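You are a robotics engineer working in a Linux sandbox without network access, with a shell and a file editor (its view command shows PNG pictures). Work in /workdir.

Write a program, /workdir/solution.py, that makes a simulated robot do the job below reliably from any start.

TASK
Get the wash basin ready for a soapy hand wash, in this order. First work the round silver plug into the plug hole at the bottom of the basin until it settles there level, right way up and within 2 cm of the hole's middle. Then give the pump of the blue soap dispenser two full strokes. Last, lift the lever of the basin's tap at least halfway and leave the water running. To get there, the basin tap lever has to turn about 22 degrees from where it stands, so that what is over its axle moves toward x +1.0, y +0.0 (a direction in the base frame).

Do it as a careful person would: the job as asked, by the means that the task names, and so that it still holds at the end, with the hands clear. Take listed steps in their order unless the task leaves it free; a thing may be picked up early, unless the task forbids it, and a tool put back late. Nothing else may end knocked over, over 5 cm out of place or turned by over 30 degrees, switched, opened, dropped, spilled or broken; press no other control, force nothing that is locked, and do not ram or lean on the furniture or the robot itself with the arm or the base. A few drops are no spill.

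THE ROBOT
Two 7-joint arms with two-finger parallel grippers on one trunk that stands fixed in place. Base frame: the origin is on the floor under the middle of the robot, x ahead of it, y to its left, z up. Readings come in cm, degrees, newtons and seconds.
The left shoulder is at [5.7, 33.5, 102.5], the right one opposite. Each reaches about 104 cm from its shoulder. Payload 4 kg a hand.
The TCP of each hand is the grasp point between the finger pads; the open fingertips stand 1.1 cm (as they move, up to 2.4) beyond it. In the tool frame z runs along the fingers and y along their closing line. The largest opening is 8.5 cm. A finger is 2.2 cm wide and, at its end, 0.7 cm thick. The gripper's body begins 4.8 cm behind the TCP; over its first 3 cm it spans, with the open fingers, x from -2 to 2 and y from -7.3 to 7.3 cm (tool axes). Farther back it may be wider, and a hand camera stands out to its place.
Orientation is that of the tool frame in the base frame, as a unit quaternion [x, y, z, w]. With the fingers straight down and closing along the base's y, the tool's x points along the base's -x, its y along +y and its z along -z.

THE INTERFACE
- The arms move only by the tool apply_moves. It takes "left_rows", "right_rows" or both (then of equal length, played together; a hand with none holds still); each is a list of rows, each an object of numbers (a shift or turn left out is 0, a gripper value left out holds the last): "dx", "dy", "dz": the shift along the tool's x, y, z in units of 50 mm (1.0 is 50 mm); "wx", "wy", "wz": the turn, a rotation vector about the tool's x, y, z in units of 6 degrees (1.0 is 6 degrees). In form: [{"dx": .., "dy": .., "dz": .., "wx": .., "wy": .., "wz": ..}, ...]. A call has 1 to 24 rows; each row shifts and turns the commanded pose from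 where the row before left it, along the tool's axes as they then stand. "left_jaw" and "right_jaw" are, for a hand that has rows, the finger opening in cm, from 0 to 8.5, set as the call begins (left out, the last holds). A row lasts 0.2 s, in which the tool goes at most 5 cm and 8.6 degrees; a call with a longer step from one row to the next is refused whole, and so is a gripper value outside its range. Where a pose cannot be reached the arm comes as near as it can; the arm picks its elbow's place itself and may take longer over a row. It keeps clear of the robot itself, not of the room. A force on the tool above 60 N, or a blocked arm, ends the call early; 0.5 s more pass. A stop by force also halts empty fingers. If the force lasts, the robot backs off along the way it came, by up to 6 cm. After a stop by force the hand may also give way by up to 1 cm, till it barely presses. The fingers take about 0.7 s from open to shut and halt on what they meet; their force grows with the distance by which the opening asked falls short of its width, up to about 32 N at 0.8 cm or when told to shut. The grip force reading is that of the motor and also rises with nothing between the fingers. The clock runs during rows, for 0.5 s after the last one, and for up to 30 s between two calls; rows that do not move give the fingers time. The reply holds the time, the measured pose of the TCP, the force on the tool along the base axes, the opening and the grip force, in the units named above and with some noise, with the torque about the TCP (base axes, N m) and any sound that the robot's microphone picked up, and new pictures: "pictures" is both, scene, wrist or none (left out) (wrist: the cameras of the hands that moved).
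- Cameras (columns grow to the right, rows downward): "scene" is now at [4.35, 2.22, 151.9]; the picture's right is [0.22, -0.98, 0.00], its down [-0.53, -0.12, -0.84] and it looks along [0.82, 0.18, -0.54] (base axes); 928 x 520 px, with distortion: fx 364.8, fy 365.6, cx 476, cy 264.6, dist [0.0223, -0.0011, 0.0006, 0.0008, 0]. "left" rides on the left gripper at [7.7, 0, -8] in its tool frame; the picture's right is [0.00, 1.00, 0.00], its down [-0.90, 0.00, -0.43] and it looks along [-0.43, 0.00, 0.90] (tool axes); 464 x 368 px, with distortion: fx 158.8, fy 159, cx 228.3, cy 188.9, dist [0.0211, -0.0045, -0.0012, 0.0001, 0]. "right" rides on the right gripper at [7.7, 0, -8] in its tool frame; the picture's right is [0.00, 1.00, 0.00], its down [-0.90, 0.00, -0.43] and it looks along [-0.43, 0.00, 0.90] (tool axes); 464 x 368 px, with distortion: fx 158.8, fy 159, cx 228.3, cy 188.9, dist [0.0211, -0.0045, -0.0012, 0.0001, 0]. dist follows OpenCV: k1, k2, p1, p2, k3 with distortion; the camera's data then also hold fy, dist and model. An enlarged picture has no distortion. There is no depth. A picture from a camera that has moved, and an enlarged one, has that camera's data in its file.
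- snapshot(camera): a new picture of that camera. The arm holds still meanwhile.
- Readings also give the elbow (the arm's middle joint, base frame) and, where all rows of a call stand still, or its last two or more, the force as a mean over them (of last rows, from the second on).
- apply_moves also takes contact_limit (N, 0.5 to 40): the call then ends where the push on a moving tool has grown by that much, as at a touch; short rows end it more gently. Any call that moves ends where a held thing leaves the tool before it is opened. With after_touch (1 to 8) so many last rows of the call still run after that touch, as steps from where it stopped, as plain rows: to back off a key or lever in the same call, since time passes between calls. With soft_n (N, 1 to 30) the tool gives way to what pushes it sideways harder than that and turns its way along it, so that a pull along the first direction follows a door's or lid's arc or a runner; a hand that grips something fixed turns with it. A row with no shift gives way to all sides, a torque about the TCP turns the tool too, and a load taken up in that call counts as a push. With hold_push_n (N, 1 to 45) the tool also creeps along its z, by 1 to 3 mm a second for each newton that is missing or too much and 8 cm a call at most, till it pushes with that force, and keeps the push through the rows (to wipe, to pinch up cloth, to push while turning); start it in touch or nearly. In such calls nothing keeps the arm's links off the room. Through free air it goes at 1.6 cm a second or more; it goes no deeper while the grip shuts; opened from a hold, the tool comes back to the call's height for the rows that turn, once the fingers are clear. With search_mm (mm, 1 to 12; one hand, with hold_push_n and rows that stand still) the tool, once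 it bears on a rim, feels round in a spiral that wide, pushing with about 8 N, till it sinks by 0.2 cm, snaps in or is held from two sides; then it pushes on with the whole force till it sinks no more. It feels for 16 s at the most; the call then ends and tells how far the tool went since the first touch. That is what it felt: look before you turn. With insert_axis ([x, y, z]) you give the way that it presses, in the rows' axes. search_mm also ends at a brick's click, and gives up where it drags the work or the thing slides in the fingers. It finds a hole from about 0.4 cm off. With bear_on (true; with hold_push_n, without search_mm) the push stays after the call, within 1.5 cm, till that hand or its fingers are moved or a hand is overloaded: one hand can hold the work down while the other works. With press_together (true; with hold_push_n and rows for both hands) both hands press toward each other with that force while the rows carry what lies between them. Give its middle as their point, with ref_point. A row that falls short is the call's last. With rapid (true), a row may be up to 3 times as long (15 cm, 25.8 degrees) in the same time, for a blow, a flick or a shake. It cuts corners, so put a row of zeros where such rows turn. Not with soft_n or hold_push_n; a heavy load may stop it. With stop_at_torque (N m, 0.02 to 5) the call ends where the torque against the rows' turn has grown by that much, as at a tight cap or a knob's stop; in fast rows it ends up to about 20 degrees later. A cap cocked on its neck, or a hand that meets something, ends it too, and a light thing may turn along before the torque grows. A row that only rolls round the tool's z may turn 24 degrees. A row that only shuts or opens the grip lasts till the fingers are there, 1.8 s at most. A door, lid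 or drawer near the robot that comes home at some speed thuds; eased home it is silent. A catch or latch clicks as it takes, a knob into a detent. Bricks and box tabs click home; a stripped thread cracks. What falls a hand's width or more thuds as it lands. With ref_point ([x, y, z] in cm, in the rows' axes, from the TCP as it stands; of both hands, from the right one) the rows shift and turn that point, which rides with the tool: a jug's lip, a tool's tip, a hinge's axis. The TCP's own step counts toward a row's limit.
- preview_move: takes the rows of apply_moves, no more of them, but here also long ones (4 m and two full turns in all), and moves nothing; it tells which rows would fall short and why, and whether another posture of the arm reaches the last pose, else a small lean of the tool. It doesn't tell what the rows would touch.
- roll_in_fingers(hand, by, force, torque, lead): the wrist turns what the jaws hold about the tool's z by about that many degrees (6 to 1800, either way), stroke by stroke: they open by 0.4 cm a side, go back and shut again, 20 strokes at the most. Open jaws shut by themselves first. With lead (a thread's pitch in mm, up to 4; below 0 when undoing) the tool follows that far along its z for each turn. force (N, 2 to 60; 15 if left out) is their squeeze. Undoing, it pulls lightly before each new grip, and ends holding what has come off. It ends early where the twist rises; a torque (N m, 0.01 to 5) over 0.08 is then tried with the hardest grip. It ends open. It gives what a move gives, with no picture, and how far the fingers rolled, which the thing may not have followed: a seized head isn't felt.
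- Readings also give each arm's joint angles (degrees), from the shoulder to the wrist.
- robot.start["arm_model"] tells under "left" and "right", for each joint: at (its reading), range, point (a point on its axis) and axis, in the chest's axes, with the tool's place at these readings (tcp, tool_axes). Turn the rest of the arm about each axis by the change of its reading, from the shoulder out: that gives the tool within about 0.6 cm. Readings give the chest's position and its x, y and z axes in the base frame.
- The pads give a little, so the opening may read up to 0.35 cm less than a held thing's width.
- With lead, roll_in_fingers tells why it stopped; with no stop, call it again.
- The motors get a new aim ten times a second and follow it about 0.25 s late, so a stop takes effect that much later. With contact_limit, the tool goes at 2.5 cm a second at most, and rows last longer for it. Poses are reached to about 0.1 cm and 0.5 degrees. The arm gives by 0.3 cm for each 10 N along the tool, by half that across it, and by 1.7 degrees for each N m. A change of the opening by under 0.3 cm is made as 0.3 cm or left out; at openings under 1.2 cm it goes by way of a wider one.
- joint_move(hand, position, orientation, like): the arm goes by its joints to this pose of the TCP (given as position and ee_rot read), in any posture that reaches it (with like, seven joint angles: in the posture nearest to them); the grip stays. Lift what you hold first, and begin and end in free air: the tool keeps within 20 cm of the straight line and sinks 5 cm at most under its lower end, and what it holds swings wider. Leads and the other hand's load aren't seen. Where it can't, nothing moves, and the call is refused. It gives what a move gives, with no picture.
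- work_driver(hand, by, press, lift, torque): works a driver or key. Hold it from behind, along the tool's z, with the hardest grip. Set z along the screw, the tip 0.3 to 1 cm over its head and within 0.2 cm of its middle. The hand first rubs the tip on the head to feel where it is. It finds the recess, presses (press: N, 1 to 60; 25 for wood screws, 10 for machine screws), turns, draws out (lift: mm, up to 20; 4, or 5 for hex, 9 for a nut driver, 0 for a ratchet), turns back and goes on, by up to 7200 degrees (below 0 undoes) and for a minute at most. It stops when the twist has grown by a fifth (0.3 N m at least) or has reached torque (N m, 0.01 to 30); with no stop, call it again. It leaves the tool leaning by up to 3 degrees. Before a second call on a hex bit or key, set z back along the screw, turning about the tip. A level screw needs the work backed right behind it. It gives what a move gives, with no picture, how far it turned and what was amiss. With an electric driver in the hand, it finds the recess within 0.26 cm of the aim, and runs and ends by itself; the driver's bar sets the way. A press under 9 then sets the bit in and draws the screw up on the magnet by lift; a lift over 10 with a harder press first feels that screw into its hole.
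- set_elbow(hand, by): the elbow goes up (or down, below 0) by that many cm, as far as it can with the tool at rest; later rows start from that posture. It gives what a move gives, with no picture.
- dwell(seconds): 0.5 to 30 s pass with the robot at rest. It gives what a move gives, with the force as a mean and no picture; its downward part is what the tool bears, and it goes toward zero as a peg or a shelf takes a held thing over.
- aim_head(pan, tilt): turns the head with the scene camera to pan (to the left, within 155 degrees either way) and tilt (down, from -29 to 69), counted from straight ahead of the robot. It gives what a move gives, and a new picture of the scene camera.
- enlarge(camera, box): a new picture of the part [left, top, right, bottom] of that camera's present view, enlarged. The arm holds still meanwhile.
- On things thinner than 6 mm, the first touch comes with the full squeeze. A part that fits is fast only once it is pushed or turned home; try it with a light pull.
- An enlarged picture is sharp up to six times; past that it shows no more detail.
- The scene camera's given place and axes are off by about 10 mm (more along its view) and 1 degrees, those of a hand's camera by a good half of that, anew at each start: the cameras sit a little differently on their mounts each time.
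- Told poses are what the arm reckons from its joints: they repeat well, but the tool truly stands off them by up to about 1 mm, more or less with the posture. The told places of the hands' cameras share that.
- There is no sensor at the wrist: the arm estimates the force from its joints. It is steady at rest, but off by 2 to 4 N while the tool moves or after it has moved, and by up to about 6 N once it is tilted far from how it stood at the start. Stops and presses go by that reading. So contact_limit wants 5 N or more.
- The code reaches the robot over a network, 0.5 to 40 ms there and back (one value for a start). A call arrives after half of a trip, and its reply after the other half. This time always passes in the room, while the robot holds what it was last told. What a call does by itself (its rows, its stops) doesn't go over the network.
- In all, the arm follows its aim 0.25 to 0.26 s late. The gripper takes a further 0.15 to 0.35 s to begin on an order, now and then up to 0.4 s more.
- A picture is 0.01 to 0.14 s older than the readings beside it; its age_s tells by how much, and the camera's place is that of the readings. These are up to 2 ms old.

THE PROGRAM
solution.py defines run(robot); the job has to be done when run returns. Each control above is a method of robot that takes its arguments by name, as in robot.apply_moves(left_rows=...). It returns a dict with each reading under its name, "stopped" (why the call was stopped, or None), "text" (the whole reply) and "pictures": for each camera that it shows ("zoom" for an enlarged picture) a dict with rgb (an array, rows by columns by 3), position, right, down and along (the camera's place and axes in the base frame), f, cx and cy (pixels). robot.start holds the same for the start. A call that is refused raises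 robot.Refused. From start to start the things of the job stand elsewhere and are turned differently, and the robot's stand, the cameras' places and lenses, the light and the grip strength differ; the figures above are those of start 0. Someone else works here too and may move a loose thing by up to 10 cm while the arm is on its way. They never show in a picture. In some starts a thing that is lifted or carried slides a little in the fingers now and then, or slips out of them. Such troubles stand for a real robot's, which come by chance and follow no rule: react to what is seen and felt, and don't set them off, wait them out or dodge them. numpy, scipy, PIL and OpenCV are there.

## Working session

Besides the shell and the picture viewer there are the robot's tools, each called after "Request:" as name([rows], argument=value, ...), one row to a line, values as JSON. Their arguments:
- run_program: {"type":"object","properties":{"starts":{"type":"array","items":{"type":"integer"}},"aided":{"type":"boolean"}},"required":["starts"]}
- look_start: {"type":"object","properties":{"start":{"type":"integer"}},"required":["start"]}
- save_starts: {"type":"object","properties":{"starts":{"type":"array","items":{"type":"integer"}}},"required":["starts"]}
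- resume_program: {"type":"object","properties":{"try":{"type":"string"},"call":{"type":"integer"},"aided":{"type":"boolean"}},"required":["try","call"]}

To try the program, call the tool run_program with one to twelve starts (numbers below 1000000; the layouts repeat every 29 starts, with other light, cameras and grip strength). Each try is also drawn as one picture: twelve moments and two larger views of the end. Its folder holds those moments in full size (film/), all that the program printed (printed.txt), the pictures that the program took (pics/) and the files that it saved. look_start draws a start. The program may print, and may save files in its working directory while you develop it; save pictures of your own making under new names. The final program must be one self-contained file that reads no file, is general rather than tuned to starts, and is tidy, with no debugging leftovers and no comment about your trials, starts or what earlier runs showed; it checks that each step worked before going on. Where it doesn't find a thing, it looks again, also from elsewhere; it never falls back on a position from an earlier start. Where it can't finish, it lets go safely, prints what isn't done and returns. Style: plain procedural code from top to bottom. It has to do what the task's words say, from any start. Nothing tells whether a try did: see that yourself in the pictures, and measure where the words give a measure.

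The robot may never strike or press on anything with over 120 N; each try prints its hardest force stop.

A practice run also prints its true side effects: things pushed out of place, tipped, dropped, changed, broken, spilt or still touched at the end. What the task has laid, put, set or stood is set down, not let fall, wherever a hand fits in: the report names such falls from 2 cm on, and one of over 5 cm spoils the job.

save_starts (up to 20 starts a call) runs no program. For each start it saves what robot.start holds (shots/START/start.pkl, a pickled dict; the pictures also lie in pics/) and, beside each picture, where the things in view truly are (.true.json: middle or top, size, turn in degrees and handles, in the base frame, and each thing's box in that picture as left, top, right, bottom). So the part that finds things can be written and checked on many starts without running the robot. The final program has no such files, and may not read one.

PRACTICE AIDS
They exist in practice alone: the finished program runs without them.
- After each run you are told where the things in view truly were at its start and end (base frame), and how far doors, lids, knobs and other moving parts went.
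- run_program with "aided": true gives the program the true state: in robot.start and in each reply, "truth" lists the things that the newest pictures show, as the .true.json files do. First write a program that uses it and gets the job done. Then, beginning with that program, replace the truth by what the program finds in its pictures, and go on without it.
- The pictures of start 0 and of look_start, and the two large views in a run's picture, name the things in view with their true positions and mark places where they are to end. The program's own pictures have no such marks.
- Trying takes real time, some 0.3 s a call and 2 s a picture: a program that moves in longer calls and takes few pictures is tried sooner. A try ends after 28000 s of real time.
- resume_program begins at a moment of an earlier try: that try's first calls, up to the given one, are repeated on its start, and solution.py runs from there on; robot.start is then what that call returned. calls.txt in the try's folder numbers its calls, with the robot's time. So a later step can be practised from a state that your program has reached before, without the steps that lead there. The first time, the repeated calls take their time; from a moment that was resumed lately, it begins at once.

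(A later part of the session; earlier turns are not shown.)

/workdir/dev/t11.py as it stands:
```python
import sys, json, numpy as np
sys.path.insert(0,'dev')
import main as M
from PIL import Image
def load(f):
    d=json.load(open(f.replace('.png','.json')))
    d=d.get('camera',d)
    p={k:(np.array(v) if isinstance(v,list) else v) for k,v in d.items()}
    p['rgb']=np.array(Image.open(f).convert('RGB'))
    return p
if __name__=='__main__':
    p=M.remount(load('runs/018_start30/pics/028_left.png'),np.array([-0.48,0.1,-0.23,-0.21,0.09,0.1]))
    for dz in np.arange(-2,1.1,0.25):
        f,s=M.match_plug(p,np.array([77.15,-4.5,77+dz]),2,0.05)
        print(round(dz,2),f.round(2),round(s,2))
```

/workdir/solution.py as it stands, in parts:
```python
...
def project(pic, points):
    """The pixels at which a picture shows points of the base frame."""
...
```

Request:
run_program(starts=[48,49,50,51,52,54,55,56,57,58,59,73])

```text
start 48: the program ran to its end; ended at 147 s after 94 calls; force stops 0; side effects: none; picture: runs/037_start48/film.png
truly, at the start (base frame, cm): basin plug middle [75.3, 38.6, 89.0], turned -78.0 degrees; soap dispenser pump middle [98.9, -20.8, 105.7], slid to -0.0 (shut 0.0, open 1.4); basin tap lever middle [91.6, -0.5, 95.7], turned to -0.0 degrees (shut 0.0, open 28.0)
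truly, at the end (base frame, cm): basin plug middle [77.6, 0.6, 75.5], turned -104.0 degrees; soap dispenser pump middle [98.9, -20.9, 105.7], slid to -0.0 (shut 0.0, open 1.4); basin tap lever middle [92.2, -0.5, 96.5], turned to 26.7 degrees (shut 0.0, open 28.0)
truly, parts that move: soap dispenser pump slides from 0 (shut) to 14 (open) mm: -0 at the start, -0 to -0 on the way, -0 at the end; basin tap lever turns from 0 (shut) to 28 (open) degrees: -0 at the start, -0 to 26.7 on the way, 26.7 at the end; vanity centre door turns from 0 (shut) to 88 (open) degrees: 0 at the start, 0 to 0 on the way, 0 at the end; vanity second door turns from 0 (shut) to 88 (open) degrees: 0 at the start, 0 to 0 on the way, 0 at the end; vanity fourth door turns from 0 (shut) to 88 (open) degrees: 0 at the start, 0 to 0 on the way, 0 at the end; vanity first door turns from 0 (shut) to 88 (open) degrees: 0 at the start, 0 to 0 on the way, 0 at the end; shower gel flip cap turns from 0 (shut) to 130 (open) degrees: -0 at the start, -0 to -0 on the way, -0 at the end; shampoo flip cap turns from 0 (shut) to 130 (open) degrees: -0 at the start, -0 to -0 on the way, -0 at the end
The plug is seated.
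Soap stroke 1: the fingertips went down 1.6 cm.
Soap stroke 2: the fingertips went down 1.6 cm.
The tap lever stands at about 28 degrees.
The basin is ready.

start 49: the program ran to its end; ended at 145 s after 94 calls; force stops 0; side effects: none; picture: runs/037_start49/film.png
truly, at the start (base frame, cm): basin plug middle [75.1, 36.1, 89.0], turned -20.0 degrees; soap dispenser pump middle [98.9, -19.7, 105.7], slid to -0.0 (shut 0.0, open 1.4); basin tap lever middle [91.6, -0.5, 95.7], turned to -0.0 degrees (shut 0.0, open 28.0)
truly, at the end (base frame, cm): basin plug middle [77.4, 0.3, 75.5], turned -44.0 degrees; soap dispenser pump middle [98.9, -19.8, 105.7], slid to -0.0 (shut 0.0, open 1.4); basin tap lever middle [92.2, -0.5, 96.4], turned to 26.1 degrees (shut 0.0, open 28.0)
truly, parts that move: soap dispenser pump slides from 0 (shut) to 14 (open) mm: -0 at the start, -0 to -0 on the way, -0 at the end; basin tap lever turns from 0 (shut) to 28 (open) degrees: -0 at the start, -0 to 26.1 on the way, 26.1 at the end; vanity centre door turns from 0 (shut) to 88 (open) degrees: 0 at the start, 0 to 0 on the way, 0 at the end; vanity second door turns from 0 (shut) to 88 (open) degrees: 0 at the start, 0 to 0 on the way, 0 at the end; vanity fourth door turns from 0 (shut) to 88 (open) degrees: 0 at the start, 0 to 0 on the way, 0 at the end; vanity first door turns from 0 (shut) to 88 (open) degrees: 0 at the start, 0 to 0 on the way, 0 at the end; shower gel flip cap turns from 0 (shut) to 130 (open) degrees: -0 at the start, -0 to -0 on the way, -0 at the end; shampoo flip cap turns from 0 (shut) to 130 (open) degrees: -0 at the start, -0 to -0 on the way, -0 at the end
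The plug is seated.
Soap stroke 1: the fingertips went down 1.6 cm.
Soap stroke 2: the fingertips went down 1.6 cm.
The tap lever stands at about 24 degrees.
The basin is ready.

start 50: the program ran to its end; ended at 147 s after 94 calls; force stops 0; side effects: none; picture: runs/037_start50/film.png
truly, at the start (base frame, cm): basin plug middle [91.4, 39.0, 89.0], turned -148.0 degrees; soap dispenser pump middle [98.9, -15.4, 105.7], slid to -0.0 (shut 0.0, open 1.4); basin tap lever middle [91.6, -0.5, 95.7], turned to -0.0 degrees (shut 0.0, open 28.0)
truly, at the end (base frame, cm): basin plug middle [77.6, 0.3, 75.5], turned -172.0 degrees; soap dispenser pump middle [98.9, -15.5, 105.7], slid to -0.0 (shut 0.0, open 1.4); basin tap lever middle [92.2, -0.5, 96.4], turned to 26.2 degrees (shut 0.0, open 28.0)
truly, parts that move: soap dispenser pump slides from 0 (shut) to 14 (open) mm: -0 at the start, -0 to -0 on the way, -0 at the end; basin tap lever turns from 0 (shut) to 28 (open) degrees: -0 at the start, -0 to 26.2 on the way, 26.2 at the end; vanity centre door turns from 0 (shut) to 88 (open) degrees: 0 at the start, 0 to 0 on the way, 0 at the end; vanity second door turns from 0 (shut) to 88 (open) degrees: 0 at the start, 0 to 0 on the way, 0 at the end; vanity fourth door turns from 0 (shut) to 88 (open) degrees: 0 at the start, 0 to 0 on the way, 0 at the end; vanity first door turns from 0 (shut) to 88 (open) degrees: 0 at the start, 0 to 0 on the way, 0 at the end; shower gel flip cap turns from 0 (shut) to 130 (open) degrees: -0 at the start, -0 to -0 on the way, -0 at the end; shampoo flip cap turns from 0 (shut) to 130 (open) degrees: -0 at the start, -0 to -0 on the way, -0 at the end
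The plug is seated.
Soap stroke 1: the fingertips went down 1.7 cm.
Soap stroke 2: the fingertips went down 1.7 cm.
The tap lever stands at about 28 degrees.
The basin is ready.

start 51: the program ran to its end; ended at 148 s after 95 calls; force stops 0; side effects: none; picture: runs/037_start51/film.png
truly, at the start (base frame, cm): basin plug middle [92.2, 30.0, 89.0], turned -5.0 degrees; soap dispenser pump middle [98.9, -19.5, 105.7], slid to -0.0 (shut 0.0, open 1.4); basin tap lever middle [91.6, -5.5, 95.7], turned to -0.0 degrees (shut 0.0, open 28.0)
truly, at the end (base frame, cm): basin plug middle [77.4, -4.7, 75.5], turned -36.0 degrees; soap dispenser pump middle [98.9, -19.6, 105.7], slid to -0.0 (shut 0.0, open 1.4); basin tap lever middle [92.2, -5.5, 96.5], turned to 27.0 degrees (shut 0.0, open 28.0)
truly, parts that move: soap dispenser pump slides from 0 (shut) to 14 (open) mm: -0 at the start, -0 to -0 on the way, -0 at the end; basin tap lever turns from 0 (shut) to 28 (open) degrees: -0 at the start, -0 to 27 on the way, 27 at the end; vanity centre door turns from 0 (shut) to 88 (open) degrees: 0 at the start, 0 to 0 on the way, 0 at the end; vanity second door turns from 0 (shut) to 88 (open) degrees: 0 at the start, 0 to 0 on the way, 0 at the end; vanity fourth door turns from 0 (shut) to 88 (open) degrees: 0 at the start, 0 to 0 on the way, 0 at the end; vanity first door turns from 0 (shut) to 88 (open) degrees: 0 at the start, 0 to 0 on the way, 0 at the end; shower gel flip cap turns from 0 (shut) to 130 (open) degrees: -0 at the start, -0 to -0 on the way, -0 at the end; shampoo flip cap turns from 0 (shut) to 130 (open) degrees: -0 at the start, -0 to -0 on the way, -0 at the end
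The plug is seated.
Soap stroke 1: the fingertips went down 1.7 cm.
Soap stroke 2: the fingertips went down 1.6 cm.
The tap lever stands at about 28 degrees.
The basin is ready.

start 52: the program ran to its end; ended at 147 s after 94 calls; force stops 0; side effects: none; picture: runs/037_start52/film.png
truly, at the start (base frame, cm): basin plug middle [88.7, 33.6, 89.0], turned 13.0 degrees; soap dispenser pump middle [98.9, -14.5, 105.7], slid to -0.0 (shut 0.0, open 1.4); basin tap lever middle [91.6, -0.5, 95.7], turned to -0.0 degrees (shut 0.0, open 28.0)
truly, at the end (base frame, cm): basin plug middle [77.5, 0.5, 75.5], turned -12.0 degrees; soap dispenser pump middle [99.0, -14.6, 105.7], slid to -0.0 (shut 0.0, open 1.4); basin tap lever middle [92.2, -0.5, 96.4], turned to 24.7 degrees (shut 0.0, open 28.0)
truly, parts that move: soap dispenser pump slides from 0 (shut) to 14 (open) mm: -0 at the start, -0 to -0 on the way, -0 at the end; basin tap lever turns from 0 (shut) to 28 (open) degrees: -0 at the start, -0 to 24.7 on the way, 24.7 at the end; vanity centre door turns from 0 (shut) to 88 (open) degrees: 0 at the start, 0 to 0 on the way, 0 at the end; vanity second door turns from 0 (shut) to 88 (open) degrees: 0 at the start, 0 to 0 on the way, 0 at the end; vanity fourth door turns from 0 (shut) to 88 (open) degrees: 0 at the start, 0 to 0 on the way, 0 at the end; vanity first door turns from 0 (shut) to 88 (open) degrees: 0 at the start, 0 to 0 on the way, 0 at the end; shower gel flip cap turns from 0 (shut) to 130 (open) degrees: -0 at the start, -0 to -0 on the way, -0 at the end; shampoo flip cap turns from 0 (shut) to 130 (open) degrees: -0 at the start, -0 to -0 on the way, -0 at the end
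The plug is seated.
Soap stroke 1: the fingertips went down 1.6 cm.
Soap stroke 2: the fingertips went down 1.6 cm.
The tap lever stands at about 24 degrees.
The basin is ready.

start 54: the program ran to its end; ended at 146 s after 94 calls; force stops 0; side effects: none; picture: runs/037_start54/film.png
truly, at the start (base frame, cm): basin plug middle [79.1, 30.6, 89.0], turned 19.0 degrees; soap dispenser pump middle [98.9, -13.7, 105.7], slid to -0.0 (shut 0.0, open 1.4); basin tap lever middle [91.6, -0.5, 95.7], turned to -0.0 degrees (shut 0.0, open 28.0)
truly, at the end (base frame, cm): basin plug middle [77.3, 0.1, 75.5], turned -58.0 degrees; soap dispenser pump middle [99.0, -13.8, 105.7], slid to -0.0 (shut 0.0, open 1.4); basin tap lever middle [92.2, -0.5, 96.5], turned to 27.5 degrees (shut 0.0, open 28.0)
truly, parts that move: soap dispenser pump slides from 0 (shut) to 14 (open) mm: -0 at the start, -0 to -0 on the way, -0 at the end; basin tap lever turns from 0 (shut) to 28 (open) degrees: -0 at the start, -0 to 27.5 on the way, 27.5 at the end; vanity centre door turns from 0 (shut) to 88 (open) degrees: 0 at the start, 0 to 0 on the way, 0 at the end; vanity second door turns from 0 (shut) to 88 (open) degrees: 0 at the start, 0 to 0 on the way, 0 at the end; vanity fourth door turns from 0 (shut) to 88 (open) degrees: 0 at the start, 0 to 0 on the way, 0 at the end; vanity first door turns from 0 (shut) to 88 (open) degrees: 0 at the start, 0 to 0 on the way, 0 at the end; shower gel flip cap turns from 0 (shut) to 130 (open) degrees: -0 at the start, -0 to -0 on the way, -0 at the end; shampoo flip cap turns from 0 (shut) to 130 (open) degrees: -0 at the start, -0 to -0 on the way, -0 at the end
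The plug is seated.
Soap stroke 1: the fingertips went down 1.6 cm.
Soap stroke 2: the fingertips went down 1.6 cm.
The tap lever stands at about 28 degrees.
The basin is ready.

start 55: the program ran to its end; ended at 158 s after 96 calls; force stops 0; side effects: none; picture: runs/037_start55/film.png
truly, at the start (base frame, cm): basin plug middle [77.5, 44.4, 89.0], turned -76.0 degrees; soap dispenser pump middle [98.9, -15.9, 105.7], slid to -0.0 (shut 0.0, open 1.4); basin tap lever middle [91.6, 4.5, 95.7], turned to -0.0 degrees (shut 0.0, open 28.0)
truly, at the end (base frame, cm): soap dispenser pump middle [99.0, -16.0, 105.7], slid to -0.0 (shut 0.0, open 1.4); basin tap lever middle [92.2, 4.5, 96.5], turned to 26.9 degrees (shut 0.0, open 28.0)
truly, parts that move: soap dispenser pump slides from 0 (shut) to 14 (open) mm: -0 at the start, -0 to -0 on the way, -0 at the end; basin tap lever turns from 0 (shut) to 28 (open) degrees: -0 at the start, -0 to 26.9 on the way, 26.9 at the end; vanity second door turns from 0 (shut) to 88 (open) degrees: 0 at the start, 0 to 0 on the way, 0 at the end; vanity centre door turns from 0 (shut) to 88 (open) degrees: 0 at the start, 0 to 0 on the way, 0 at the end; vanity fourth door turns from 0 (shut) to 88 (open) degrees: 0 at the start, 0 to 0 on the way, 0 at the end; vanity first door turns from 0 (shut) to 88 (open) degrees: 0 at the start, 0 to 0 on the way, 0 at the end; shower gel flip cap turns from 0 (shut) to 130 (open) degrees: -0 at the start, -0 to -0 on the way, -0 at the end; shampoo flip cap turns from 0 (shut) to 130 (open) degrees: -0 at the start, -0 to -0 on the way, -0 at the end
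The plug is seated.
Soap stroke 1: the fingertips went down 1.6 cm.
Soap stroke 2: the fingertips went down 1.7 cm.
The tap lever stands at about 28 degrees.
The basin is ready.

start 56: the program ran to its end; ended at 148 s after 94 calls; force stops 0; side effects: none; picture: runs/037_start56/film.png
truly, at the start (base frame, cm): basin plug middle [101.2, 35.4, 89.0], turned 177.0 degrees; soap dispenser pump middle [98.9, -21.1, 105.7], slid to -0.0 (shut 0.0, open 1.4); basin tap lever middle [91.6, -0.5, 95.7], turned to -0.0 degrees (shut 0.0, open 28.0)
truly, at the end (base frame, cm): basin plug middle [77.1, 0.4, 75.5], turned 153.0 degrees; soap dispenser pump middle [98.9, -21.2, 105.7], slid to -0.0 (shut 0.0, open 1.4); basin tap lever middle [92.2, -0.5, 96.4], turned to 25.2 degrees (shut 0.0, open 28.0)
truly, parts that move: soap dispenser pump slides from 0 (shut) to 14 (open) mm: -0 at the start, -0 to -0 on the way, -0 at the end; basin tap lever turns from 0 (shut) to 28 (open) degrees: -0 at the start, -0 to 25.2 on the way, 25.2 at the end; vanity centre door turns from 0 (shut) to 88 (open) degrees: 0 at the start, 0 to 0 on the way, 0 at the end; vanity second door turns from 0 (shut) to 88 (open) degrees: 0 at the start, 0 to 0 on the way, 0 at the end; vanity fourth door turns from 0 (shut) to 88 (open) degrees: 0 at the start, 0 to 0 on the way, 0 at the end; vanity first door turns from 0 (shut) to 88 (open) degrees: 0 at the start, 0 to 0 on the way, 0 at the end; shower gel flip cap turns from 0 (shut) to 130 (open) degrees: -0 at the start, -0 to -0 on the way, -0 at the end; shampoo flip cap turns from 0 (shut) to 130 (open) degrees: -0 at the start, -0 to -0 on the way, -0 at the end
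The plug is seated.
Soap stroke 1: the fingertips went down 1.6 cm.
Soap stroke 2: the fingertips went down 1.6 cm.
The tap lever stands at about 20 degrees.
The basin is ready.

start 57: the program ran to its end; ended at 148 s after 94 calls; force stops 0; side effects: none; picture: runs/037_start57/film.png
truly, at the start (base frame, cm): basin plug middle [85.3, 33.8, 89.0], turned 69.0 degrees; soap dispenser pump middle [98.9, -13.7, 105.7], slid to -0.0 (shut 0.0, open 1.4); basin tap lever middle [91.6, -0.5, 95.7], turned to -0.0 degrees (shut 0.0, open 28.0)
truly, at the end (base frame, cm): basin plug middle [77.5, 0.3, 75.5], turned 45.0 degrees; soap dispenser pump middle [99.0, -13.8, 105.7], slid to -0.0 (shut 0.0, open 1.4); basin tap lever middle [92.2, -0.5, 96.4], turned to 26.2 degrees (shut 0.0, open 28.0)
truly, parts that move: soap dispenser pump slides from 0 (shut) to 14 (open) mm: -0 at the start, -0 to -0 on the way, -0 at the end; basin tap lever turns from 0 (shut) to 28 (open) degrees: -0 at the start, -0 to 26.2 on the way, 26.2 at the end; vanity centre door turns from 0 (shut) to 88 (open) degrees: 0 at the start, 0 to 0 on the way, 0 at the end; vanity second door turns from 0 (shut) to 88 (open) degrees: 0 at the start, 0 to 0 on the way, 0 at the end; vanity fourth door turns from 0 (shut) to 88 (open) degrees: 0 at the start, 0 to 0 on the way, 0 at the end; vanity first door turns from 0 (shut) to 88 (open) degrees: 0 at the start, 0 to 0 on the way, 0 at the end; shower gel flip cap turns from 0 (shut) to 130 (open) degrees: -0 at the start, -0 to -0 on the way, -0 at the end; shampoo flip cap turns from 0 (shut) to 130 (open) degrees: -0 at the start, -0 to -0 on the way, -0 at the end
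The plug is seated.
Soap stroke 1: the fingertips went down 1.7 cm.
Soap stroke 2: the fingertips went down 1.6 cm.
The tap lever stands at about 28 degrees.
The basin is ready.

start 58: the program ran to its end; ended at 147 s after 96 calls; force stops 0; side effects: none; picture: runs/037_start58/film.png
truly, at the start (base frame, cm): basin plug middle [86.3, 30.1, 89.0], turned 100.0 degrees; soap dispenser pump middle [98.9, -21.1, 105.7], slid to -0.0 (shut 0.0, open 1.4); basin tap lever middle [91.6, -0.5, 95.7], turned to -0.0 degrees (shut 0.0, open 28.0)
truly, at the end (base frame, cm): basin plug middle [77.5, 0.5, 75.5], turned 73.0 degrees; soap dispenser pump middle [98.9, -21.2, 105.7], slid to -0.0 (shut 0.0, open 1.4); basin tap lever middle [92.2, -0.5, 96.4], turned to 25.0 degrees (shut 0.0, open 28.0)
truly, parts that move: soap dispenser pump slides from 0 (shut) to 14 (open) mm: -0 at the start, -0 to -0 on the way, -0 at the end; basin tap lever turns from 0 (shut) to 28 (open) degrees: -0 at the start, -0 to 25 on the way, 25 at the end; vanity second door turns from 0 (shut) to 88 (open) degrees: 0 at the start, 0 to 0 on the way, 0 at the end; vanity centre door turns from 0 (shut) to 88 (open) degrees: 0 at the start, 0 to 0 on the way, 0 at the end; vanity fourth door turns from 0 (shut) to 88 (open) degrees: 0 at the start, 0 to 0 on the way, 0 at the end; vanity first door turns from 0 (shut) to 88 (open) degrees: 0 at the start, 0 to 0 on the way, 0 at the end; shower gel flip cap turns from 0 (shut) to 130 (open) degrees: -0 at the start, -0 to -0 on the way, -0 at the end; shampoo flip cap turns from 0 (shut) to 130 (open) degrees: -0 at the start, -0 to -0 on the way, -0 at the end
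The plug is seated.
Soap stroke 1: the fingertips went down 1.6 cm.
Soap stroke 2: the fingertips went down 1.6 cm.
The tap lever stands at about 24 degrees.
The basin is ready.

start 59: the program ran to its end; ended at 146 s after 94 calls; force stops 0; side effects: none; picture: runs/037_start59/film.png
truly, at the start (base frame, cm): basin plug middle [80.5, 39.8, 89.0], turned 56.0 degrees; soap dispenser pump middle [97.2, -22.7, 105.7], slid to -0.0 (shut 0.0, open 1.4); basin tap lever middle [91.6, -5.5, 95.7], turned to -0.0 degrees (shut 0.0, open 28.0)
truly, at the end (base frame, cm): basin plug middle [77.3, -4.5, 75.5], turned 28.0 degrees; soap dispenser pump middle [97.2, -22.7, 105.7], slid to -0.0 (shut 0.0, open 1.4); basin tap lever middle [92.2, -5.5, 96.5], turned to 27.5 degrees (shut 0.0, open 28.0)
truly, parts that move: soap dispenser pump slides from 0 (shut) to 14 (open) mm: -0 at the start, -0 to -0 on the way, -0 at the end; basin tap lever turns from 0 (shut) to 28 (open) degrees: -0 at the start, -0 to 27.5 on the way, 27.5 at the end; vanity second door turns from 0 (shut) to 88 (open) degrees: 0 at the start, 0 to 0 on the way, 0 at the end; vanity centre door turns from 0 (shut) to 88 (open) degrees: 0 at the start, 0 to 0 on the way, 0 at the end; vanity fourth door turns from 0 (shut) to 88 (open) degrees: 0 at the start, 0 to 0 on the way, 0 at the end; vanity first door turns from 0 (shut) to 88 (open) degrees: 0 at the start, 0 to 0 on the way, 0 at the end; shower gel flip cap turns from 0 (shut) to 130 (open) degrees: -0 at the start, -0 to -0 on the way, -0 at the end; shampoo flip cap turns from 0 (shut) to 130 (open) degrees: -0 at the start, -0 to -0 on the way, -0 at the end
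The plug is seated.
Soap stroke 1: the fingertips went down 1.6 cm.
Soap stroke 2: the fingertips went down 1.6 cm.
The tap lever stands at about 28 degrees.
The basin is ready.

start 73: the program ran to its end; ended at 138 s after 90 calls; force stops 0; side effects: none; picture: runs/037_start73/film.png
truly, at the start (base frame, cm): basin plug middle [85.4, -2.4, 89.0], turned -121.0 degrees; soap dispenser pump middle [83.9, -61.5, 105.7], slid to -0.0 (shut 0.0, open 1.4); basin tap lever middle [76.6, -45.5, 95.7], turned to -0.0 degrees (shut 0.0, open 28.0)
truly, at the end (base frame, cm): soap dispenser pump middle [83.9, -61.5, 105.7], slid to -0.0 (shut 0.0, open 1.4); basin tap lever middle [77.2, -45.5, 96.4], turned to 25.8 degrees (shut 0.0, open 28.0)
truly, parts that move: soap dispenser pump slides from 0 (shut) to 14 (open) mm: -0 at the start, -0 to -0 on the way, -0 at the end; basin tap lever turns from 0 (shut) to 28 (open) degrees: -0 at the start, -0 to 25.8 on the way, 25.8 at the end; shower gel flip cap turns from 0 (shut) to 130 (open) degrees: -0 at the start, -0 to -0 on the way, -0 at the end; vanity centre door turns from 0 (shut) to 88 (open) degrees: 0 at the start, 0 to 0 on the way, 0 at the end; vanity second door turns from 0 (shut) to 88 (open) degrees: 0 at the start, 0 to 0 on the way, 0 at the end; vanity first door turns from 0 (shut) to 88 (open) degrees: 0 at the start, 0 to 0 on the way, 0 at the end; shampoo flip cap turns from 0 (shut) to 130 (open) degrees: -0 at the start, -0 to -0 on the way, -0 at the end
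The plug is seated.
Soap stroke 1: the fingertips went down 1.6 cm.
Soap stroke 2: the fingertips went down 1.6 cm.
The tap lever stands at about 28 degrees.
The basin is ready.
```

```bash
cd /workdir && cp solution.py dev/final_a.py && ls runs/037_start55/pics | grep png | tr '\n' ' '; echo; ls runs/037_start73/pics | grep png | tr '\n' ' '; echo; ls runs/037_start55/film | tail -4; python - <<'EOF'
import sys,glob,json
sys.path.insert(0,'dev')
from t11 import load, M
import numpy as np
from PIL import Image
tiles=[]
for s,h,hole in ((55,'left',[77.3,5.5,76]),(73,'right',[62.3,-44.5,76])):
    c=[]
    for f in sorted(glob.glob(f'runs/037_start{s}/pics/*_{h}.png')):
        p=load(f); d=np.linalg.norm(p['position']-hole)
        if d<22: c.append((f,p,d))
    f,p,d=c[-1]; print(f,round(d,1))
    u,v=M.project(p,hole)
    tiles.append(Image.fromarray(p['rgb']).crop((u-60,v-60,u+60,v+60)).resize((400,400),Image.LANCZOS))
    im=Image.open(f'runs/037_start{s}/film.png').convert('RGB'); tiles.append(im.crop((640,600,1280,1000)))
W=Image.new('RGB',(1040,800))
for i,t in enumerate(tiles): W.paste(t,(400*(i%2),400*(i//2)))
W.save('dev/check_55_73.png')
EOF
```

```text
000_left.png 000_right.png 000_scene.png 005_scene.png 006_zoom.png 010_left.png 011_zoom.png 013_left.png 022_left.png 024_left.png 028_left.png 037_left.png 044_left.png 052_left.png 059_right.png 060_zoom.png 063_right.png 066_right.png 067_zoom.png 069_right.png 070_zoom.png 072_right.png 073_zoom.png 082_right.png 083_zoom.png 085_right.png 086_zoom.png 089_right.png 090_zoom.png 102_left.png 114_left.png 
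000_left.png 000_right.png 000_scene.png 005_scene.png 006_zoom.png 009_right.png 010_zoom.png 013_right.png 022_right.png 024_right.png 028_right.png 038_right.png 045_right.png 053_right.png 058_right.png 060_right.png 061_zoom.png 063_right.png 064_zoom.png 066_right.png 067_zoom.png 076_right.png 077_zoom.png 079_right.png 080_zoom.png 083_right.png 084_zoom.png 093_right.png 106_right.png 
08_103s.png
09_130s.png
10_147s.png
11_158s.png
runs/037_start55/pics/052_left.png 17.6
runs/037_start73/pics/053_right.png 17.7
```

View /workdir/dev/check_55_73.png

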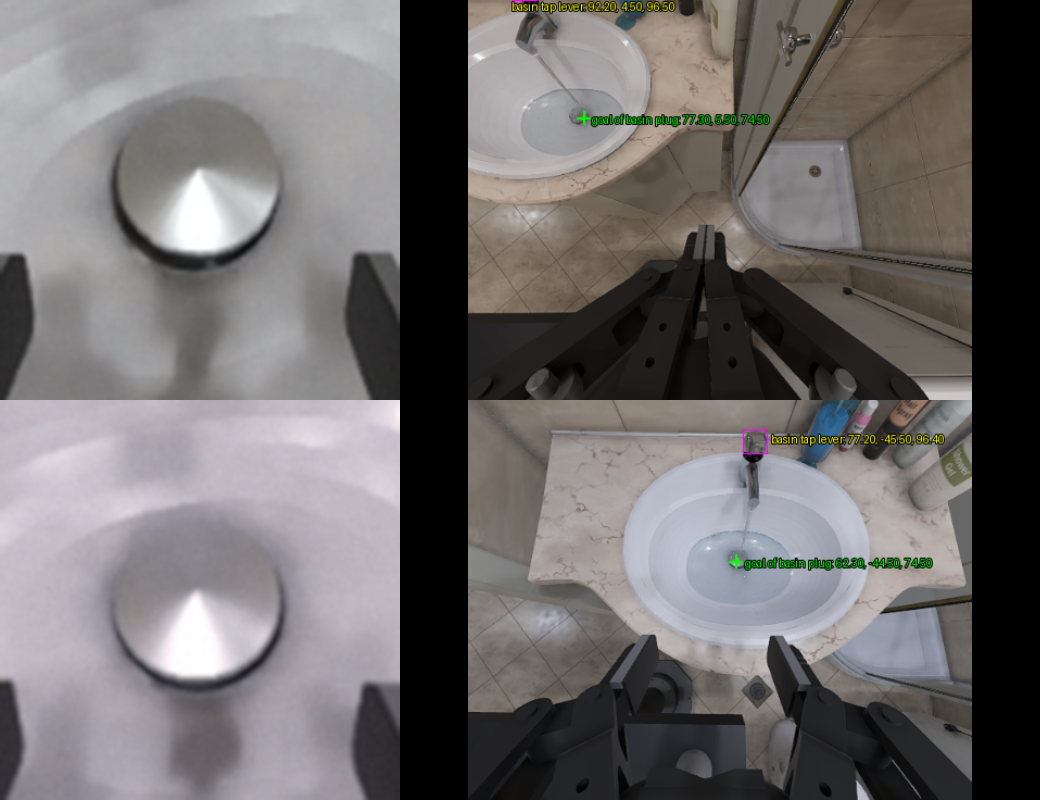

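Request:
run_program(starts=[1017,2048,3333,4711,5150,6006,7919,8128,9473,12345,54321,99991])

```text
start 1017: the program ran to its end; ended at 150 s after 95 calls; force stops 0; side effects: none; picture: runs/038_start1017/film.png
truly, at the start (base frame, cm): basin plug middle [98.2, 34.9, 89.0], turned -43.0 degrees; soap dispenser pump middle [98.9, -30.4, 105.7], slid to -0.0 (shut 0.0, open 1.4); basin tap lever middle [91.6, -10.5, 95.7], turned to -0.0 degrees (shut 0.0, open 28.0)
truly, at the end (base frame, cm): basin plug middle [77.5, -9.6, 75.5], turned -75.0 degrees; soap dispenser pump middle [98.9, -30.5, 105.7], slid to -0.0 (shut 0.0, open 1.4); basin tap lever middle [92.2, -10.5, 96.5], turned to 27.1 degrees (shut 0.0, open 28.0)
truly, parts that move: soap dispenser pump slides from 0 (shut) to 14 (open) mm: -0 at the start, -0 to -0 on the way, -0 at the end; basin tap lever turns from 0 (shut) to 28 (open) degrees: -0 at the start, -0 to 27.1 on the way, 27.1 at the end; vanity centre door turns from 0 (shut) to 88 (open) degrees: 0 at the start, 0 to 0 on the way, 0 at the end; vanity second door turns from 0 (shut) to 88 (open) degrees: 0 at the start, 0 to 0 on the way, 0 at the end; vanity fourth door turns from 0 (shut) to 88 (open) degrees: 0 at the start, 0 to 0 on the way, 0 at the end; vanity first door turns from 0 (shut) to 88 (open) degrees: 0 at the start, 0 to 0 on the way, 0 at the end; shower gel flip cap turns from 0 (shut) to 130 (open) degrees: -0 at the start, -0 to -0 on the way, -0 at the end; shampoo flip cap turns from 0 (shut) to 130 (open) degrees: -0 at the start, -0 to -0 on the way, -0 at the end
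The plug is seated.
Soap stroke 1: the fingertips went down 1.7 cm.
Soap stroke 2: the fingertips went down 1.6 cm.
The tap lever stands at about 24 degrees.
The basin is ready.

start 2048: the program ran to its end; ended at 156 s after 96 calls; force stops 0; side effects: none; picture: runs/038_start2048/film.png
truly, at the start (base frame, cm): basin plug middle [69.9, 49.4, 89.0], turned 163.0 degrees; soap dispenser pump middle [98.9, -9.5, 105.7], slid to -0.0 (shut 0.0, open 1.4); basin tap lever middle [91.6, 4.5, 95.7], turned to -0.0 degrees (shut 0.0, open 28.0)
truly, at the end (base frame, cm): soap dispenser pump middle [98.9, -9.5, 105.7], slid to -0.0 (shut 0.0, open 1.4); basin tap lever middle [92.2, 4.5, 96.5], turned to 27.2 degrees (shut 0.0, open 28.0)
truly, parts that move: soap dispenser pump slides from 0 (shut) to 14 (open) mm: -0 at the start, -0 to -0 on the way, -0 at the end; basin tap lever turns from 0 (shut) to 28 (open) degrees: -0 at the start, -0 to 27.2 on the way, 27.2 at the end; vanity centre door turns from 0 (shut) to 88 (open) degrees: 0 at the start, 0 to 0 on the way, 0 at the end; vanity second door turns from 0 (shut) to 88 (open) degrees: 0 at the start, 0 to 0 on the way, 0 at the end; vanity fourth door turns from 0 (shut) to 88 (open) degrees: 0 at the start, 0 to 0 on the way, 0 at the end; vanity first door turns from 0 (shut) to 88 (open) degrees: 0 at the start, 0 to 0 on the way, 0 at the end; shower gel flip cap turns from 0 (shut) to 130 (open) degrees: -0 at the start, -0 to -0 on the way, -0 at the end; shampoo flip cap turns from 0 (shut) to 130 (open) degrees: -0 at the start, -0 to -0 on the way, -0 at the end
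The plug is seated.
Soap stroke 1: the fingertips went down 1.7 cm.
Soap stroke 2: the fingertips went down 1.7 cm.
The tap lever stands at about 28 degrees.
The basin is ready.

start 3333: the program ran to its end; ended at 54 s after 33 calls; force stops 0; side effects: none; picture: runs/038_start3333/film.png
truly, at the start (base frame, cm): basin plug middle [101.2, 35.4, 89.0], turned 177.0 degrees; soap dispenser pump middle [98.9, -21.1, 105.7], slid to -0.0 (shut 0.0, open 1.4); basin tap lever middle [91.6, -0.5, 95.7], turned to -0.0 degrees (shut 0.0, open 28.0)
truly, at the end (base frame, cm): basin plug middle [101.2, 35.4, 89.0], turned 177.0 degrees; soap dispenser pump middle [98.9, -21.1, 105.7], slid to -0.0 (shut 0.0, open 1.4); basin tap lever middle [91.6, -0.5, 95.7], turned to -0.0 degrees (shut 0.0, open 28.0)
truly, parts that move: soap dispenser pump slides from 0 (shut) to 14 (open) mm: -0 at the start, -0 to -0 on the way, -0 at the end; basin tap lever turns from 0 (shut) to 28 (open) degrees: -0 at the start, -0 to -0 on the way, -0 at the end; vanity centre door turns from 0 (shut) to 88 (open) degrees: 0 at the start, 0 to 0 on the way, 0 at the end; vanity second door turns from 0 (shut) to 88 (open) degrees: 0 at the start, 0 to 0 on the way, 0 at the end; vanity fourth door turns from 0 (shut) to 88 (open) degrees: 0 at the start, 0 to 0 on the way, 0 at the end
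Not done: seating the plug, two strokes of the soap pump, opening the tap

start 4711: the program ran to its end; ended at 154 s after 96 calls; force stops 0; side effects: none; picture: runs/038_start4711/film.png
truly, at the start (base frame, cm): basin plug middle [82.4, 42.3, 89.0], turned 86.0 degrees; soap dispenser pump middle [98.9, -10.4, 105.7], slid to -0.0 (shut 0.0, open 1.4); basin tap lever middle [91.6, 4.5, 95.7], turned to -0.0 degrees (shut 0.0, open 28.0)
truly, at the end (base frame, cm): soap dispenser pump middle [98.9, -10.4, 105.7], slid to -0.0 (shut 0.0, open 1.4); basin tap lever middle [92.2, 4.5, 96.5], turned to 28.0 degrees (shut 0.0, open 28.0)
truly, parts that move: soap dispenser pump slides from 0 (shut) to 14 (open) mm: -0 at the start, -0 to -0 on the way, -0 at the end; basin tap lever turns from 0 (shut) to 28 (open) degrees: -0 at the start, -0 to 28 on the way, 28 at the end; vanity centre door turns from 0 (shut) to 88 (open) degrees: 0 at the start, 0 to 0 on the way, 0 at the end; vanity second door turns from 0 (shut) to 88 (open) degrees: 0 at the start, 0 to 0 on the way, 0 at the end; vanity fourth door turns from 0 (shut) to 88 (open) degrees: 0 at the start, 0 to 0 on the way, 0 at the end; vanity first door turns from 0 (shut) to 88 (open) degrees: 0 at the start, 0 to 0 on the way, 0 at the end; shower gel flip cap turns from 0 (shut) to 130 (open) degrees: -0 at the start, -0 to -0 on the way, -0 at the end; shampoo flip cap turns from 0 (shut) to 130 (open) degrees: -0 at the start, -0 to -0 on the way, -0 at the end
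The plug is seated.
Soap stroke 1: the fingertips went down 1.6 cm.
Soap stroke 2: the fingertips went down 1.7 cm.
The tap lever stands at about 28 degrees.
The basin is ready.

start 5150: the program ran to its end; ended at 156 s after 96 calls; force stops 0; side effects: none; picture: runs/038_start5150/film.png
truly, at the start (base frame, cm): basin plug middle [83.1, 40.1, 89.0], turned -129.0 degrees; soap dispenser pump middle [98.9, -9.4, 105.7], slid to -0.0 (shut 0.0, open 1.4); basin tap lever middle [91.6, 4.5, 95.7], turned to -0.0 degrees (shut 0.0, open 28.0)
truly, at the end (base frame, cm): soap dispenser pump middle [98.9, -9.4, 105.7], slid to -0.0 (shut 0.0, open 1.4); basin tap lever middle [92.2, 4.5, 96.5], turned to 26.6 degrees (shut 0.0, open 28.0)
truly, parts that move: soap dispenser pump slides from 0 (shut) to 14 (open) mm: -0 at the start, -0 to -0 on the way, -0 at the end; basin tap lever turns from 0 (shut) to 28 (open) degrees: -0 at the start, -0 to 26.6 on the way, 26.6 at the end; vanity centre door turns from 0 (shut) to 88 (open) degrees: 0 at the start, 0 to 0 on the way, 0 at the end; vanity second door turns from 0 (shut) to 88 (open) degrees: 0 at the start, 0 to 0 on the way, 0 at the end; vanity fourth door turns from 0 (shut) to 88 (open) degrees: 0 at the start, 0 to 0 on the way, 0 at the end; vanity first door turns from 0 (shut) to 88 (open) degrees: 0 at the start, 0 to 0 on the way, 0 at the end; shower gel flip cap turns from 0 (shut) to 130 (open) degrees: -0 at the start, -0 to -0 on the way, -0 at the end; shampoo flip cap turns from 0 (shut) to 130 (open) degrees: -0 at the start, -0 to -0 on the way, -0 at the end
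The plug is seated.
Soap stroke 1: the fingertips went down 1.6 cm.
Soap stroke 2: the fingertips went down 1.6 cm.
The tap lever stands at about 28 degrees.
The basin is ready.

start 6006: the program ran to its end; ended at 154 s after 96 calls; force stops 0; side effects: none; picture: runs/038_start6006/film.png
truly, at the start (base frame, cm): basin plug middle [88.7, 43.6, 89.0], turned 23.0 degrees; soap dispenser pump middle [98.9, -16.0, 105.7], slid to -0.0 (shut 0.0, open 1.4); basin tap lever middle [91.6, 4.5, 95.7], turned to -0.0 degrees (shut 0.0, open 28.0)
truly, at the end (base frame, cm): soap dispenser pump middle [98.9, -16.1, 105.7], slid to -0.0 (shut 0.0, open 1.4); basin tap lever middle [92.2, 4.5, 96.5], turned to 27.5 degrees (shut 0.0, open 28.0)
truly, parts that move: soap dispenser pump slides from 0 (shut) to 14 (open) mm: -0 at the start, -0 to -0 on the way, -0 at the end; basin tap lever turns from 0 (shut) to 28 (open) degrees: -0 at the start, -0 to 27.5 on the way, 27.5 at the end; vanity centre door turns from 0 (shut) to 88 (open) degrees: 0 at the start, 0 to 0 on the way, 0 at the end; vanity second door turns from 0 (shut) to 88 (open) degrees: 0 at the start, 0 to 0 on the way, 0 at the end; vanity fourth door turns from 0 (shut) to 88 (open) degrees: 0 at the start, 0 to 0 on the way, 0 at the end; vanity first door turns from 0 (shut) to 88 (open) degrees: 0 at the start, 0 to 0 on the way, 0 at the end; shower gel flip cap turns from 0 (shut) to 130 (open) degrees: -0 at the start, -0 to -0 on the way, -0 at the end; shampoo flip cap turns from 0 (shut) to 130 (open) degrees: -0 at the start, -0 to -0 on the way, -0 at the end
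The plug is seated.
Soap stroke 1: the fingertips went down 1.7 cm.
Soap stroke 2: the fingertips went down 1.7 cm.
The tap lever stands at about 28 degrees.
The basin is ready.

start 7919: the program ran to its end; ended at 148 s after 95 calls; force stops 0; side effects: none; picture: runs/038_start7919/film.png
truly, at the start (base frame, cm): basin plug middle [98.2, 34.9, 89.0], turned -43.0 degrees; soap dispenser pump middle [98.9, -30.4, 105.7], slid to -0.0 (shut 0.0, open 1.4); basin tap lever middle [91.6, -10.5, 95.7], turned to -0.0 degrees (shut 0.0, open 28.0)
truly, at the end (base frame, cm): basin plug middle [77.5, -9.7, 75.5], turned -74.0 degrees; soap dispenser pump middle [98.9, -30.5, 105.7], slid to -0.0 (shut 0.0, open 1.4); basin tap lever middle [92.2, -10.5, 96.5], turned to 26.3 degrees (shut 0.0, open 28.0)
truly, parts that move: soap dispenser pump slides from 0 (shut) to 14 (open) mm: -0 at the start, -0 to -0 on the way, -0 at the end; basin tap lever turns from 0 (shut) to 28 (open) degrees: -0 at the start, -0 to 26.3 on the way, 26.3 at the end; vanity centre door turns from 0 (shut) to 88 (open) degrees: 0 at the start, 0 to 0 on the way, 0 at the end; vanity second door turns from 0 (shut) to 88 (open) degrees: 0 at the start, 0 to 0 on the way, 0 at the end; vanity fourth door turns from 0 (shut) to 88 (open) degrees: 0 at the start, 0 to 0 on the way, 0 at the end; vanity first door turns from 0 (shut) to 88 (open) degrees: 0 at the start, 0 to 0 on the way, 0 at the end; shower gel flip cap turns from 0 (shut) to 130 (open) degrees: -0 at the start, -0 to -0 on the way, -0 at the end; shampoo flip cap turns from 0 (shut) to 130 (open) degrees: -0 at the start, -0 to -0 on the way, -0 at the end
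The plug is seated.
Soap stroke 1: the fingertips went down 1.6 cm.
Soap stroke 2: the fingertips went down 1.7 cm.
The tap lever stands at about 24 degrees.
The basin is ready.

start 8128: the program ran to its end; ended at 156 s after 96 calls; force stops 0; side effects: none; picture: runs/038_start8128/film.png
truly, at the start (base frame, cm): basin plug middle [81.4, 47.4, 89.0], turned 143.0 degrees; soap dispenser pump middle [98.9, -9.5, 105.7], slid to -0.0 (shut 0.0, open 1.4); basin tap lever middle [91.6, 4.5, 95.7], turned to -0.0 degrees (shut 0.0, open 28.0)
truly, at the end (base frame, cm): soap dispenser pump middle [98.9, -9.6, 105.7], slid to -0.0 (shut 0.0, open 1.4); basin tap lever middle [92.2, 4.5, 96.4], turned to 25.2 degrees (shut 0.0, open 28.0)
truly, parts that move: soap dispenser pump slides from 0 (shut) to 14 (open) mm: -0 at the start, -0 to -0 on the way, -0 at the end; basin tap lever turns from 0 (shut) to 28 (open) degrees: -0 at the start, -0 to 25.2 on the way, 25.2 at the end; vanity centre door turns from 0 (shut) to 88 (open) degrees: 0 at the start, 0 to 0 on the way, 0 at the end; vanity second door turns from 0 (shut) to 88 (open) degrees: 0 at the start, 0 to 0 on the way, 0 at the end; vanity fourth door turns from 0 (shut) to 88 (open) degrees: 0 at the start, 0 to 0 on the way, 0 at the end; vanity first door turns from 0 (shut) to 88 (open) degrees: 0 at the start, 0 to 0 on the way, 0 at the end; shower gel flip cap turns from 0 (shut) to 130 (open) degrees: -0 at the start, -0 to -0 on the way, -0 at the end; shampoo flip cap turns from 0 (shut) to 130 (open) degrees: -0 at the start, -0 to -0 on the way, -0 at the end
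The plug is seated.
Soap stroke 1: the fingertips went down 1.6 cm.
Soap stroke 2: the fingertips went down 1.6 cm.
The tap lever stands at about 24 degrees.
The basin is ready.

start 9473: the program ran to its end; ended at 148 s after 94 calls; force stops 0; side effects: none; picture: runs/038_start9473/film.png
truly, at the start (base frame, cm): basin plug middle [75.3, 38.6, 89.0], turned -78.0 degrees; soap dispenser pump middle [98.9, -20.8, 105.7], slid to -0.0 (shut 0.0, open 1.4); basin tap lever middle [91.6, -0.5, 95.7], turned to -0.0 degrees (shut 0.0, open 28.0)
truly, at the end (base frame, cm): basin plug middle [77.5, 0.3, 75.5], turned -103.0 degrees; soap dispenser pump middle [99.0, -20.9, 105.7], slid to -0.0 (shut 0.0, open 1.4); basin tap lever middle [92.2, -0.5, 96.4], turned to 25.8 degrees (shut 0.0, open 28.0)
truly, parts that move: soap dispenser pump slides from 0 (shut) to 14 (open) mm: -0 at the start, -0 to -0 on the way, -0 at the end; basin tap lever turns from 0 (shut) to 28 (open) degrees: -0 at the start, -0 to 25.8 on the way, 25.8 at the end; vanity centre door turns from 0 (shut) to 88 (open) degrees: 0 at the start, 0 to 0 on the way, 0 at the end; vanity second door turns from 0 (shut) to 88 (open) degrees: 0 at the start, 0 to 0 on the way, 0 at the end; vanity fourth door turns from 0 (shut) to 88 (open) degrees: 0 at the start, 0 to 0 on the way, 0 at the end; vanity first door turns from 0 (shut) to 88 (open) degrees: 0 at the start, 0 to 0 on the way, 0 at the end; shower gel flip cap turns from 0 (shut) to 130 (open) degrees: -0 at the start, -0 to -0 on the way, -0 at the end; shampoo flip cap turns from 0 (shut) to 130 (open) degrees: -0 at the start, -0 to -0 on the way, -0 at the end
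The plug is seated.
Soap stroke 1: the fingertips went down 1.6 cm.
Soap stroke 2: the fingertips went down 1.6 cm.
The tap lever stands at about 24 degrees.
The basin is ready.

start 12345: the program ran to its end; ended at 147 s after 94 calls; force stops 0; side effects: none; picture: runs/038_start12345/film.png
truly, at the start (base frame, cm): basin plug middle [75.1, 36.1, 89.0], turned -20.0 degrees; basin tap lever middle [91.6, -0.5, 95.7], turned to -0.0 degrees (shut 0.0, open 28.0)
truly, at the end (base frame, cm): basin plug middle [77.4, 0.4, 75.5], turned -44.0 degrees; soap dispenser pump middle [99.0, -19.7, 105.7], slid to -0.0 (shut 0.0, open 1.4); basin tap lever middle [92.2, -0.5, 96.4], turned to 26.1 degrees (shut 0.0, open 28.0)
truly, parts that move: basin tap lever turns from 0 (shut) to 28 (open) degrees: -0 at the start, -0 to 26.1 on the way, 26.1 at the end; soap dispenser pump slides from 0 (shut) to 14 (open) mm: -0 at the start, -0 to -0 on the way, -0 at the end; vanity centre door turns from 0 (shut) to 88 (open) degrees: 0 at the start, 0 to 0 on the way, 0 at the end; vanity second door turns from 0 (shut) to 88 (open) degrees: 0 at the start, 0 to 0 on the way, 0 at the end; vanity fourth door turns from 0 (shut) to 88 (open) degrees: 0 at the start, 0 to 0 on the way, 0 at the end; vanity first door turns from 0 (shut) to 88 (open) degrees: 0 at the start, 0 to 0 on the way, 0 at the end; shower gel flip cap turns from 0 (shut) to 130 (open) degrees: -0 at the start, -0 to -0 on the way, -0 at the end; shampoo flip cap turns from 0 (shut) to 130 (open) degrees: -0 at the start, -0 to -0 on the way, -0 at the end
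The plug is seated.
Soap stroke 1: the fingertips went down 1.7 cm.
Soap stroke 2: the fingertips went down 1.6 cm.
The tap lever stands at about 24 degrees.
The basin is ready.

start 54321: the program ran to its end; ended at 149 s after 96 calls; force stops 0; side effects: none; picture: runs/038_start54321/film.png
truly, at the start (base frame, cm): basin plug middle [82.4, 41.2, 89.0], turned 17.0 degrees; soap dispenser pump middle [98.9, -15.2, 105.7], slid to -0.0 (shut 0.0, open 1.4); basin tap lever middle [91.6, -0.5, 95.7], turned to -0.0 degrees (shut 0.0, open 28.0)
truly, at the end (base frame, cm): basin plug middle [77.3, 0.4, 75.5], turned -9.0 degrees; soap dispenser pump middle [98.9, -15.3, 105.7], slid to -0.0 (shut 0.0, open 1.4); basin tap lever middle [92.2, -0.5, 96.4], turned to 25.6 degrees (shut 0.0, open 28.0)
truly, parts that move: soap dispenser pump slides from 0 (shut) to 14 (open) mm: -0 at the start, -0 to -0 on the way, -0 at the end; basin tap lever turns from 0 (shut) to 28 (open) degrees: -0 at the start, -0 to 25.6 on the way, 25.6 at the end; vanity centre door turns from 0 (shut) to 88 (open) degrees: 0 at the start, 0 to 0 on the way, 0 at the end; vanity second door turns from 0 (shut) to 88 (open) degrees: 0 at the start, 0 to 0 on the way, 0 at the end; vanity fourth door turns from 0 (shut) to 88 (open) degrees: 0 at the start, 0 to 0 on the way, 0 at the end; vanity first door turns from 0 (shut) to 88 (open) degrees: 0 at the start, 0 to 0 on the way, 0 at the end; shower gel flip cap turns from 0 (shut) to 130 (open) degrees: -0 at the start, -0 to -0 on the way, -0 at the end; shampoo flip cap turns from 0 (shut) to 130 (open) degrees: -0 at the start, -0 to -0 on the way, -0 at the end
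The plug is seated.
Soap stroke 1: the fingertips went down 1.6 cm.
Soap stroke 2: the fingertips went down 1.7 cm.
The tap lever stands at about 28 degrees.
The basin is ready.

start 99991: the program ran to its end; ended at 148 s after 96 calls; force stops 0; side effects: none; picture: runs/038_start99991/film.png
truly, at the start (base frame, cm): basin plug middle [85.3, 33.8, 89.0], turned 69.0 degrees; soap dispenser pump middle [98.9, -13.7, 105.7], slid to -0.0 (shut 0.0, open 1.4); basin tap lever middle [91.6, -0.5, 95.7], turned to -0.0 degrees (shut 0.0, open 28.0)
truly, at the end (base frame, cm): basin plug middle [77.4, 0.4, 75.5], turned 44.0 degrees; soap dispenser pump middle [99.0, -13.8, 105.7], slid to -0.0 (shut 0.0, open 1.4); basin tap lever middle [92.2, -0.5, 96.4], turned to 26.3 degrees (shut 0.0, open 28.0)
truly, parts that move: soap dispenser pump slides from 0 (shut) to 14 (open) mm: -0 at the start, -0 to -0 on the way, -0 at the end; basin tap lever turns from 0 (shut) to 28 (open) degrees: -0 at the start, -0 to 26.3 on the way, 26.3 at the end; vanity centre door turns from 0 (shut) to 88 (open) degrees: 0 at the start, 0 to 0 on the way, 0 at the end; vanity second door turns from 0 (shut) to 88 (open) degrees: 0 at the start, 0 to 0 on the way, 0 at the end; vanity fourth door turns from 0 (shut) to 88 (open) degrees: 0 at the start, 0 to 0 on the way, 0 at the end; vanity first door turns from 0 (shut) to 88 (open) degrees: 0 at the start, 0 to 0 on the way, 0 at the end; shower gel flip cap turns from 0 (shut) to 130 (open) degrees: -0 at the start, -0 to -0 on the way, -0 at the end; shampoo flip cap turns from 0 (shut) to 130 (open) degrees: -0 at the start, -0 to -0 on the way, -0 at the end
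The plug is seated.
Soap stroke 1: the fingertips went down 1.6 cm.
Soap stroke 2: the fingertips went down 1.7 cm.
The tap lever stands at about 24 degrees.
The basin is ready.
```

```bash
cd /workdir && cat runs/038_start3333/calls.txt | awk '{printf "%s:%s:%s ", $1,$2,$4}'; echo; ls runs/038_start3333/pics | grep png | tr '\n' ' '; python - <<'EOF'
import glob
from PIL import Image
fs=[f for f in sorted(glob.glob('runs/038_start3333/pics/*.png')) if not f.split('/')[-1].startswith('000')]
W=Image.new('RGB',(1200,320*((len(fs)+2)//3)))
for i,f in enumerate(fs):
    im=Image.open(f).convert('RGB'); im.thumbnail((400,320)); W.paste(im,(400*(i%3),320*(i//3)))
W.save('dev/v3333.png')
EOF
```

```text
1:7.6:joint_move 2:15.0:joint_move 3:16.1:aim_head 4:16.3:enlarge 5:16.4:enlarge 6:19.9:apply_moves 7:21.6:apply_moves 8:21.6:snapshot 9:21.6:enlarge 10:23.2:apply_moves 11:23.2:snapshot 12:25.0:apply_moves 13:26.1:apply_moves 14:28.8:apply_moves 15:29.9:apply_moves 16:31.9:apply_moves 17:33.1:apply_moves 18:34.8:apply_moves 19:36.5:apply_moves 20:36.5:snapshot 21:38.2:apply_moves 22:40.7:apply_moves 23:40.7:snapshot 24:42.0:apply_moves 25:43.7:apply_moves 26:43.7:snapshot 27:45.0:apply_moves 28:47.1:apply_moves 29:47.1:snapshot 30:48.4:apply_moves 31:50.3:apply_moves 32:52.3:apply_moves 33:54.3:apply_moves 
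000_left.png 000_right.png 000_scene.png 005_scene.png 006_zoom.png 007_zoom.png 011_left.png 012_zoom.png 014_left.png 025_left.png 029_left.png 032_left.png 036_left.png 
```

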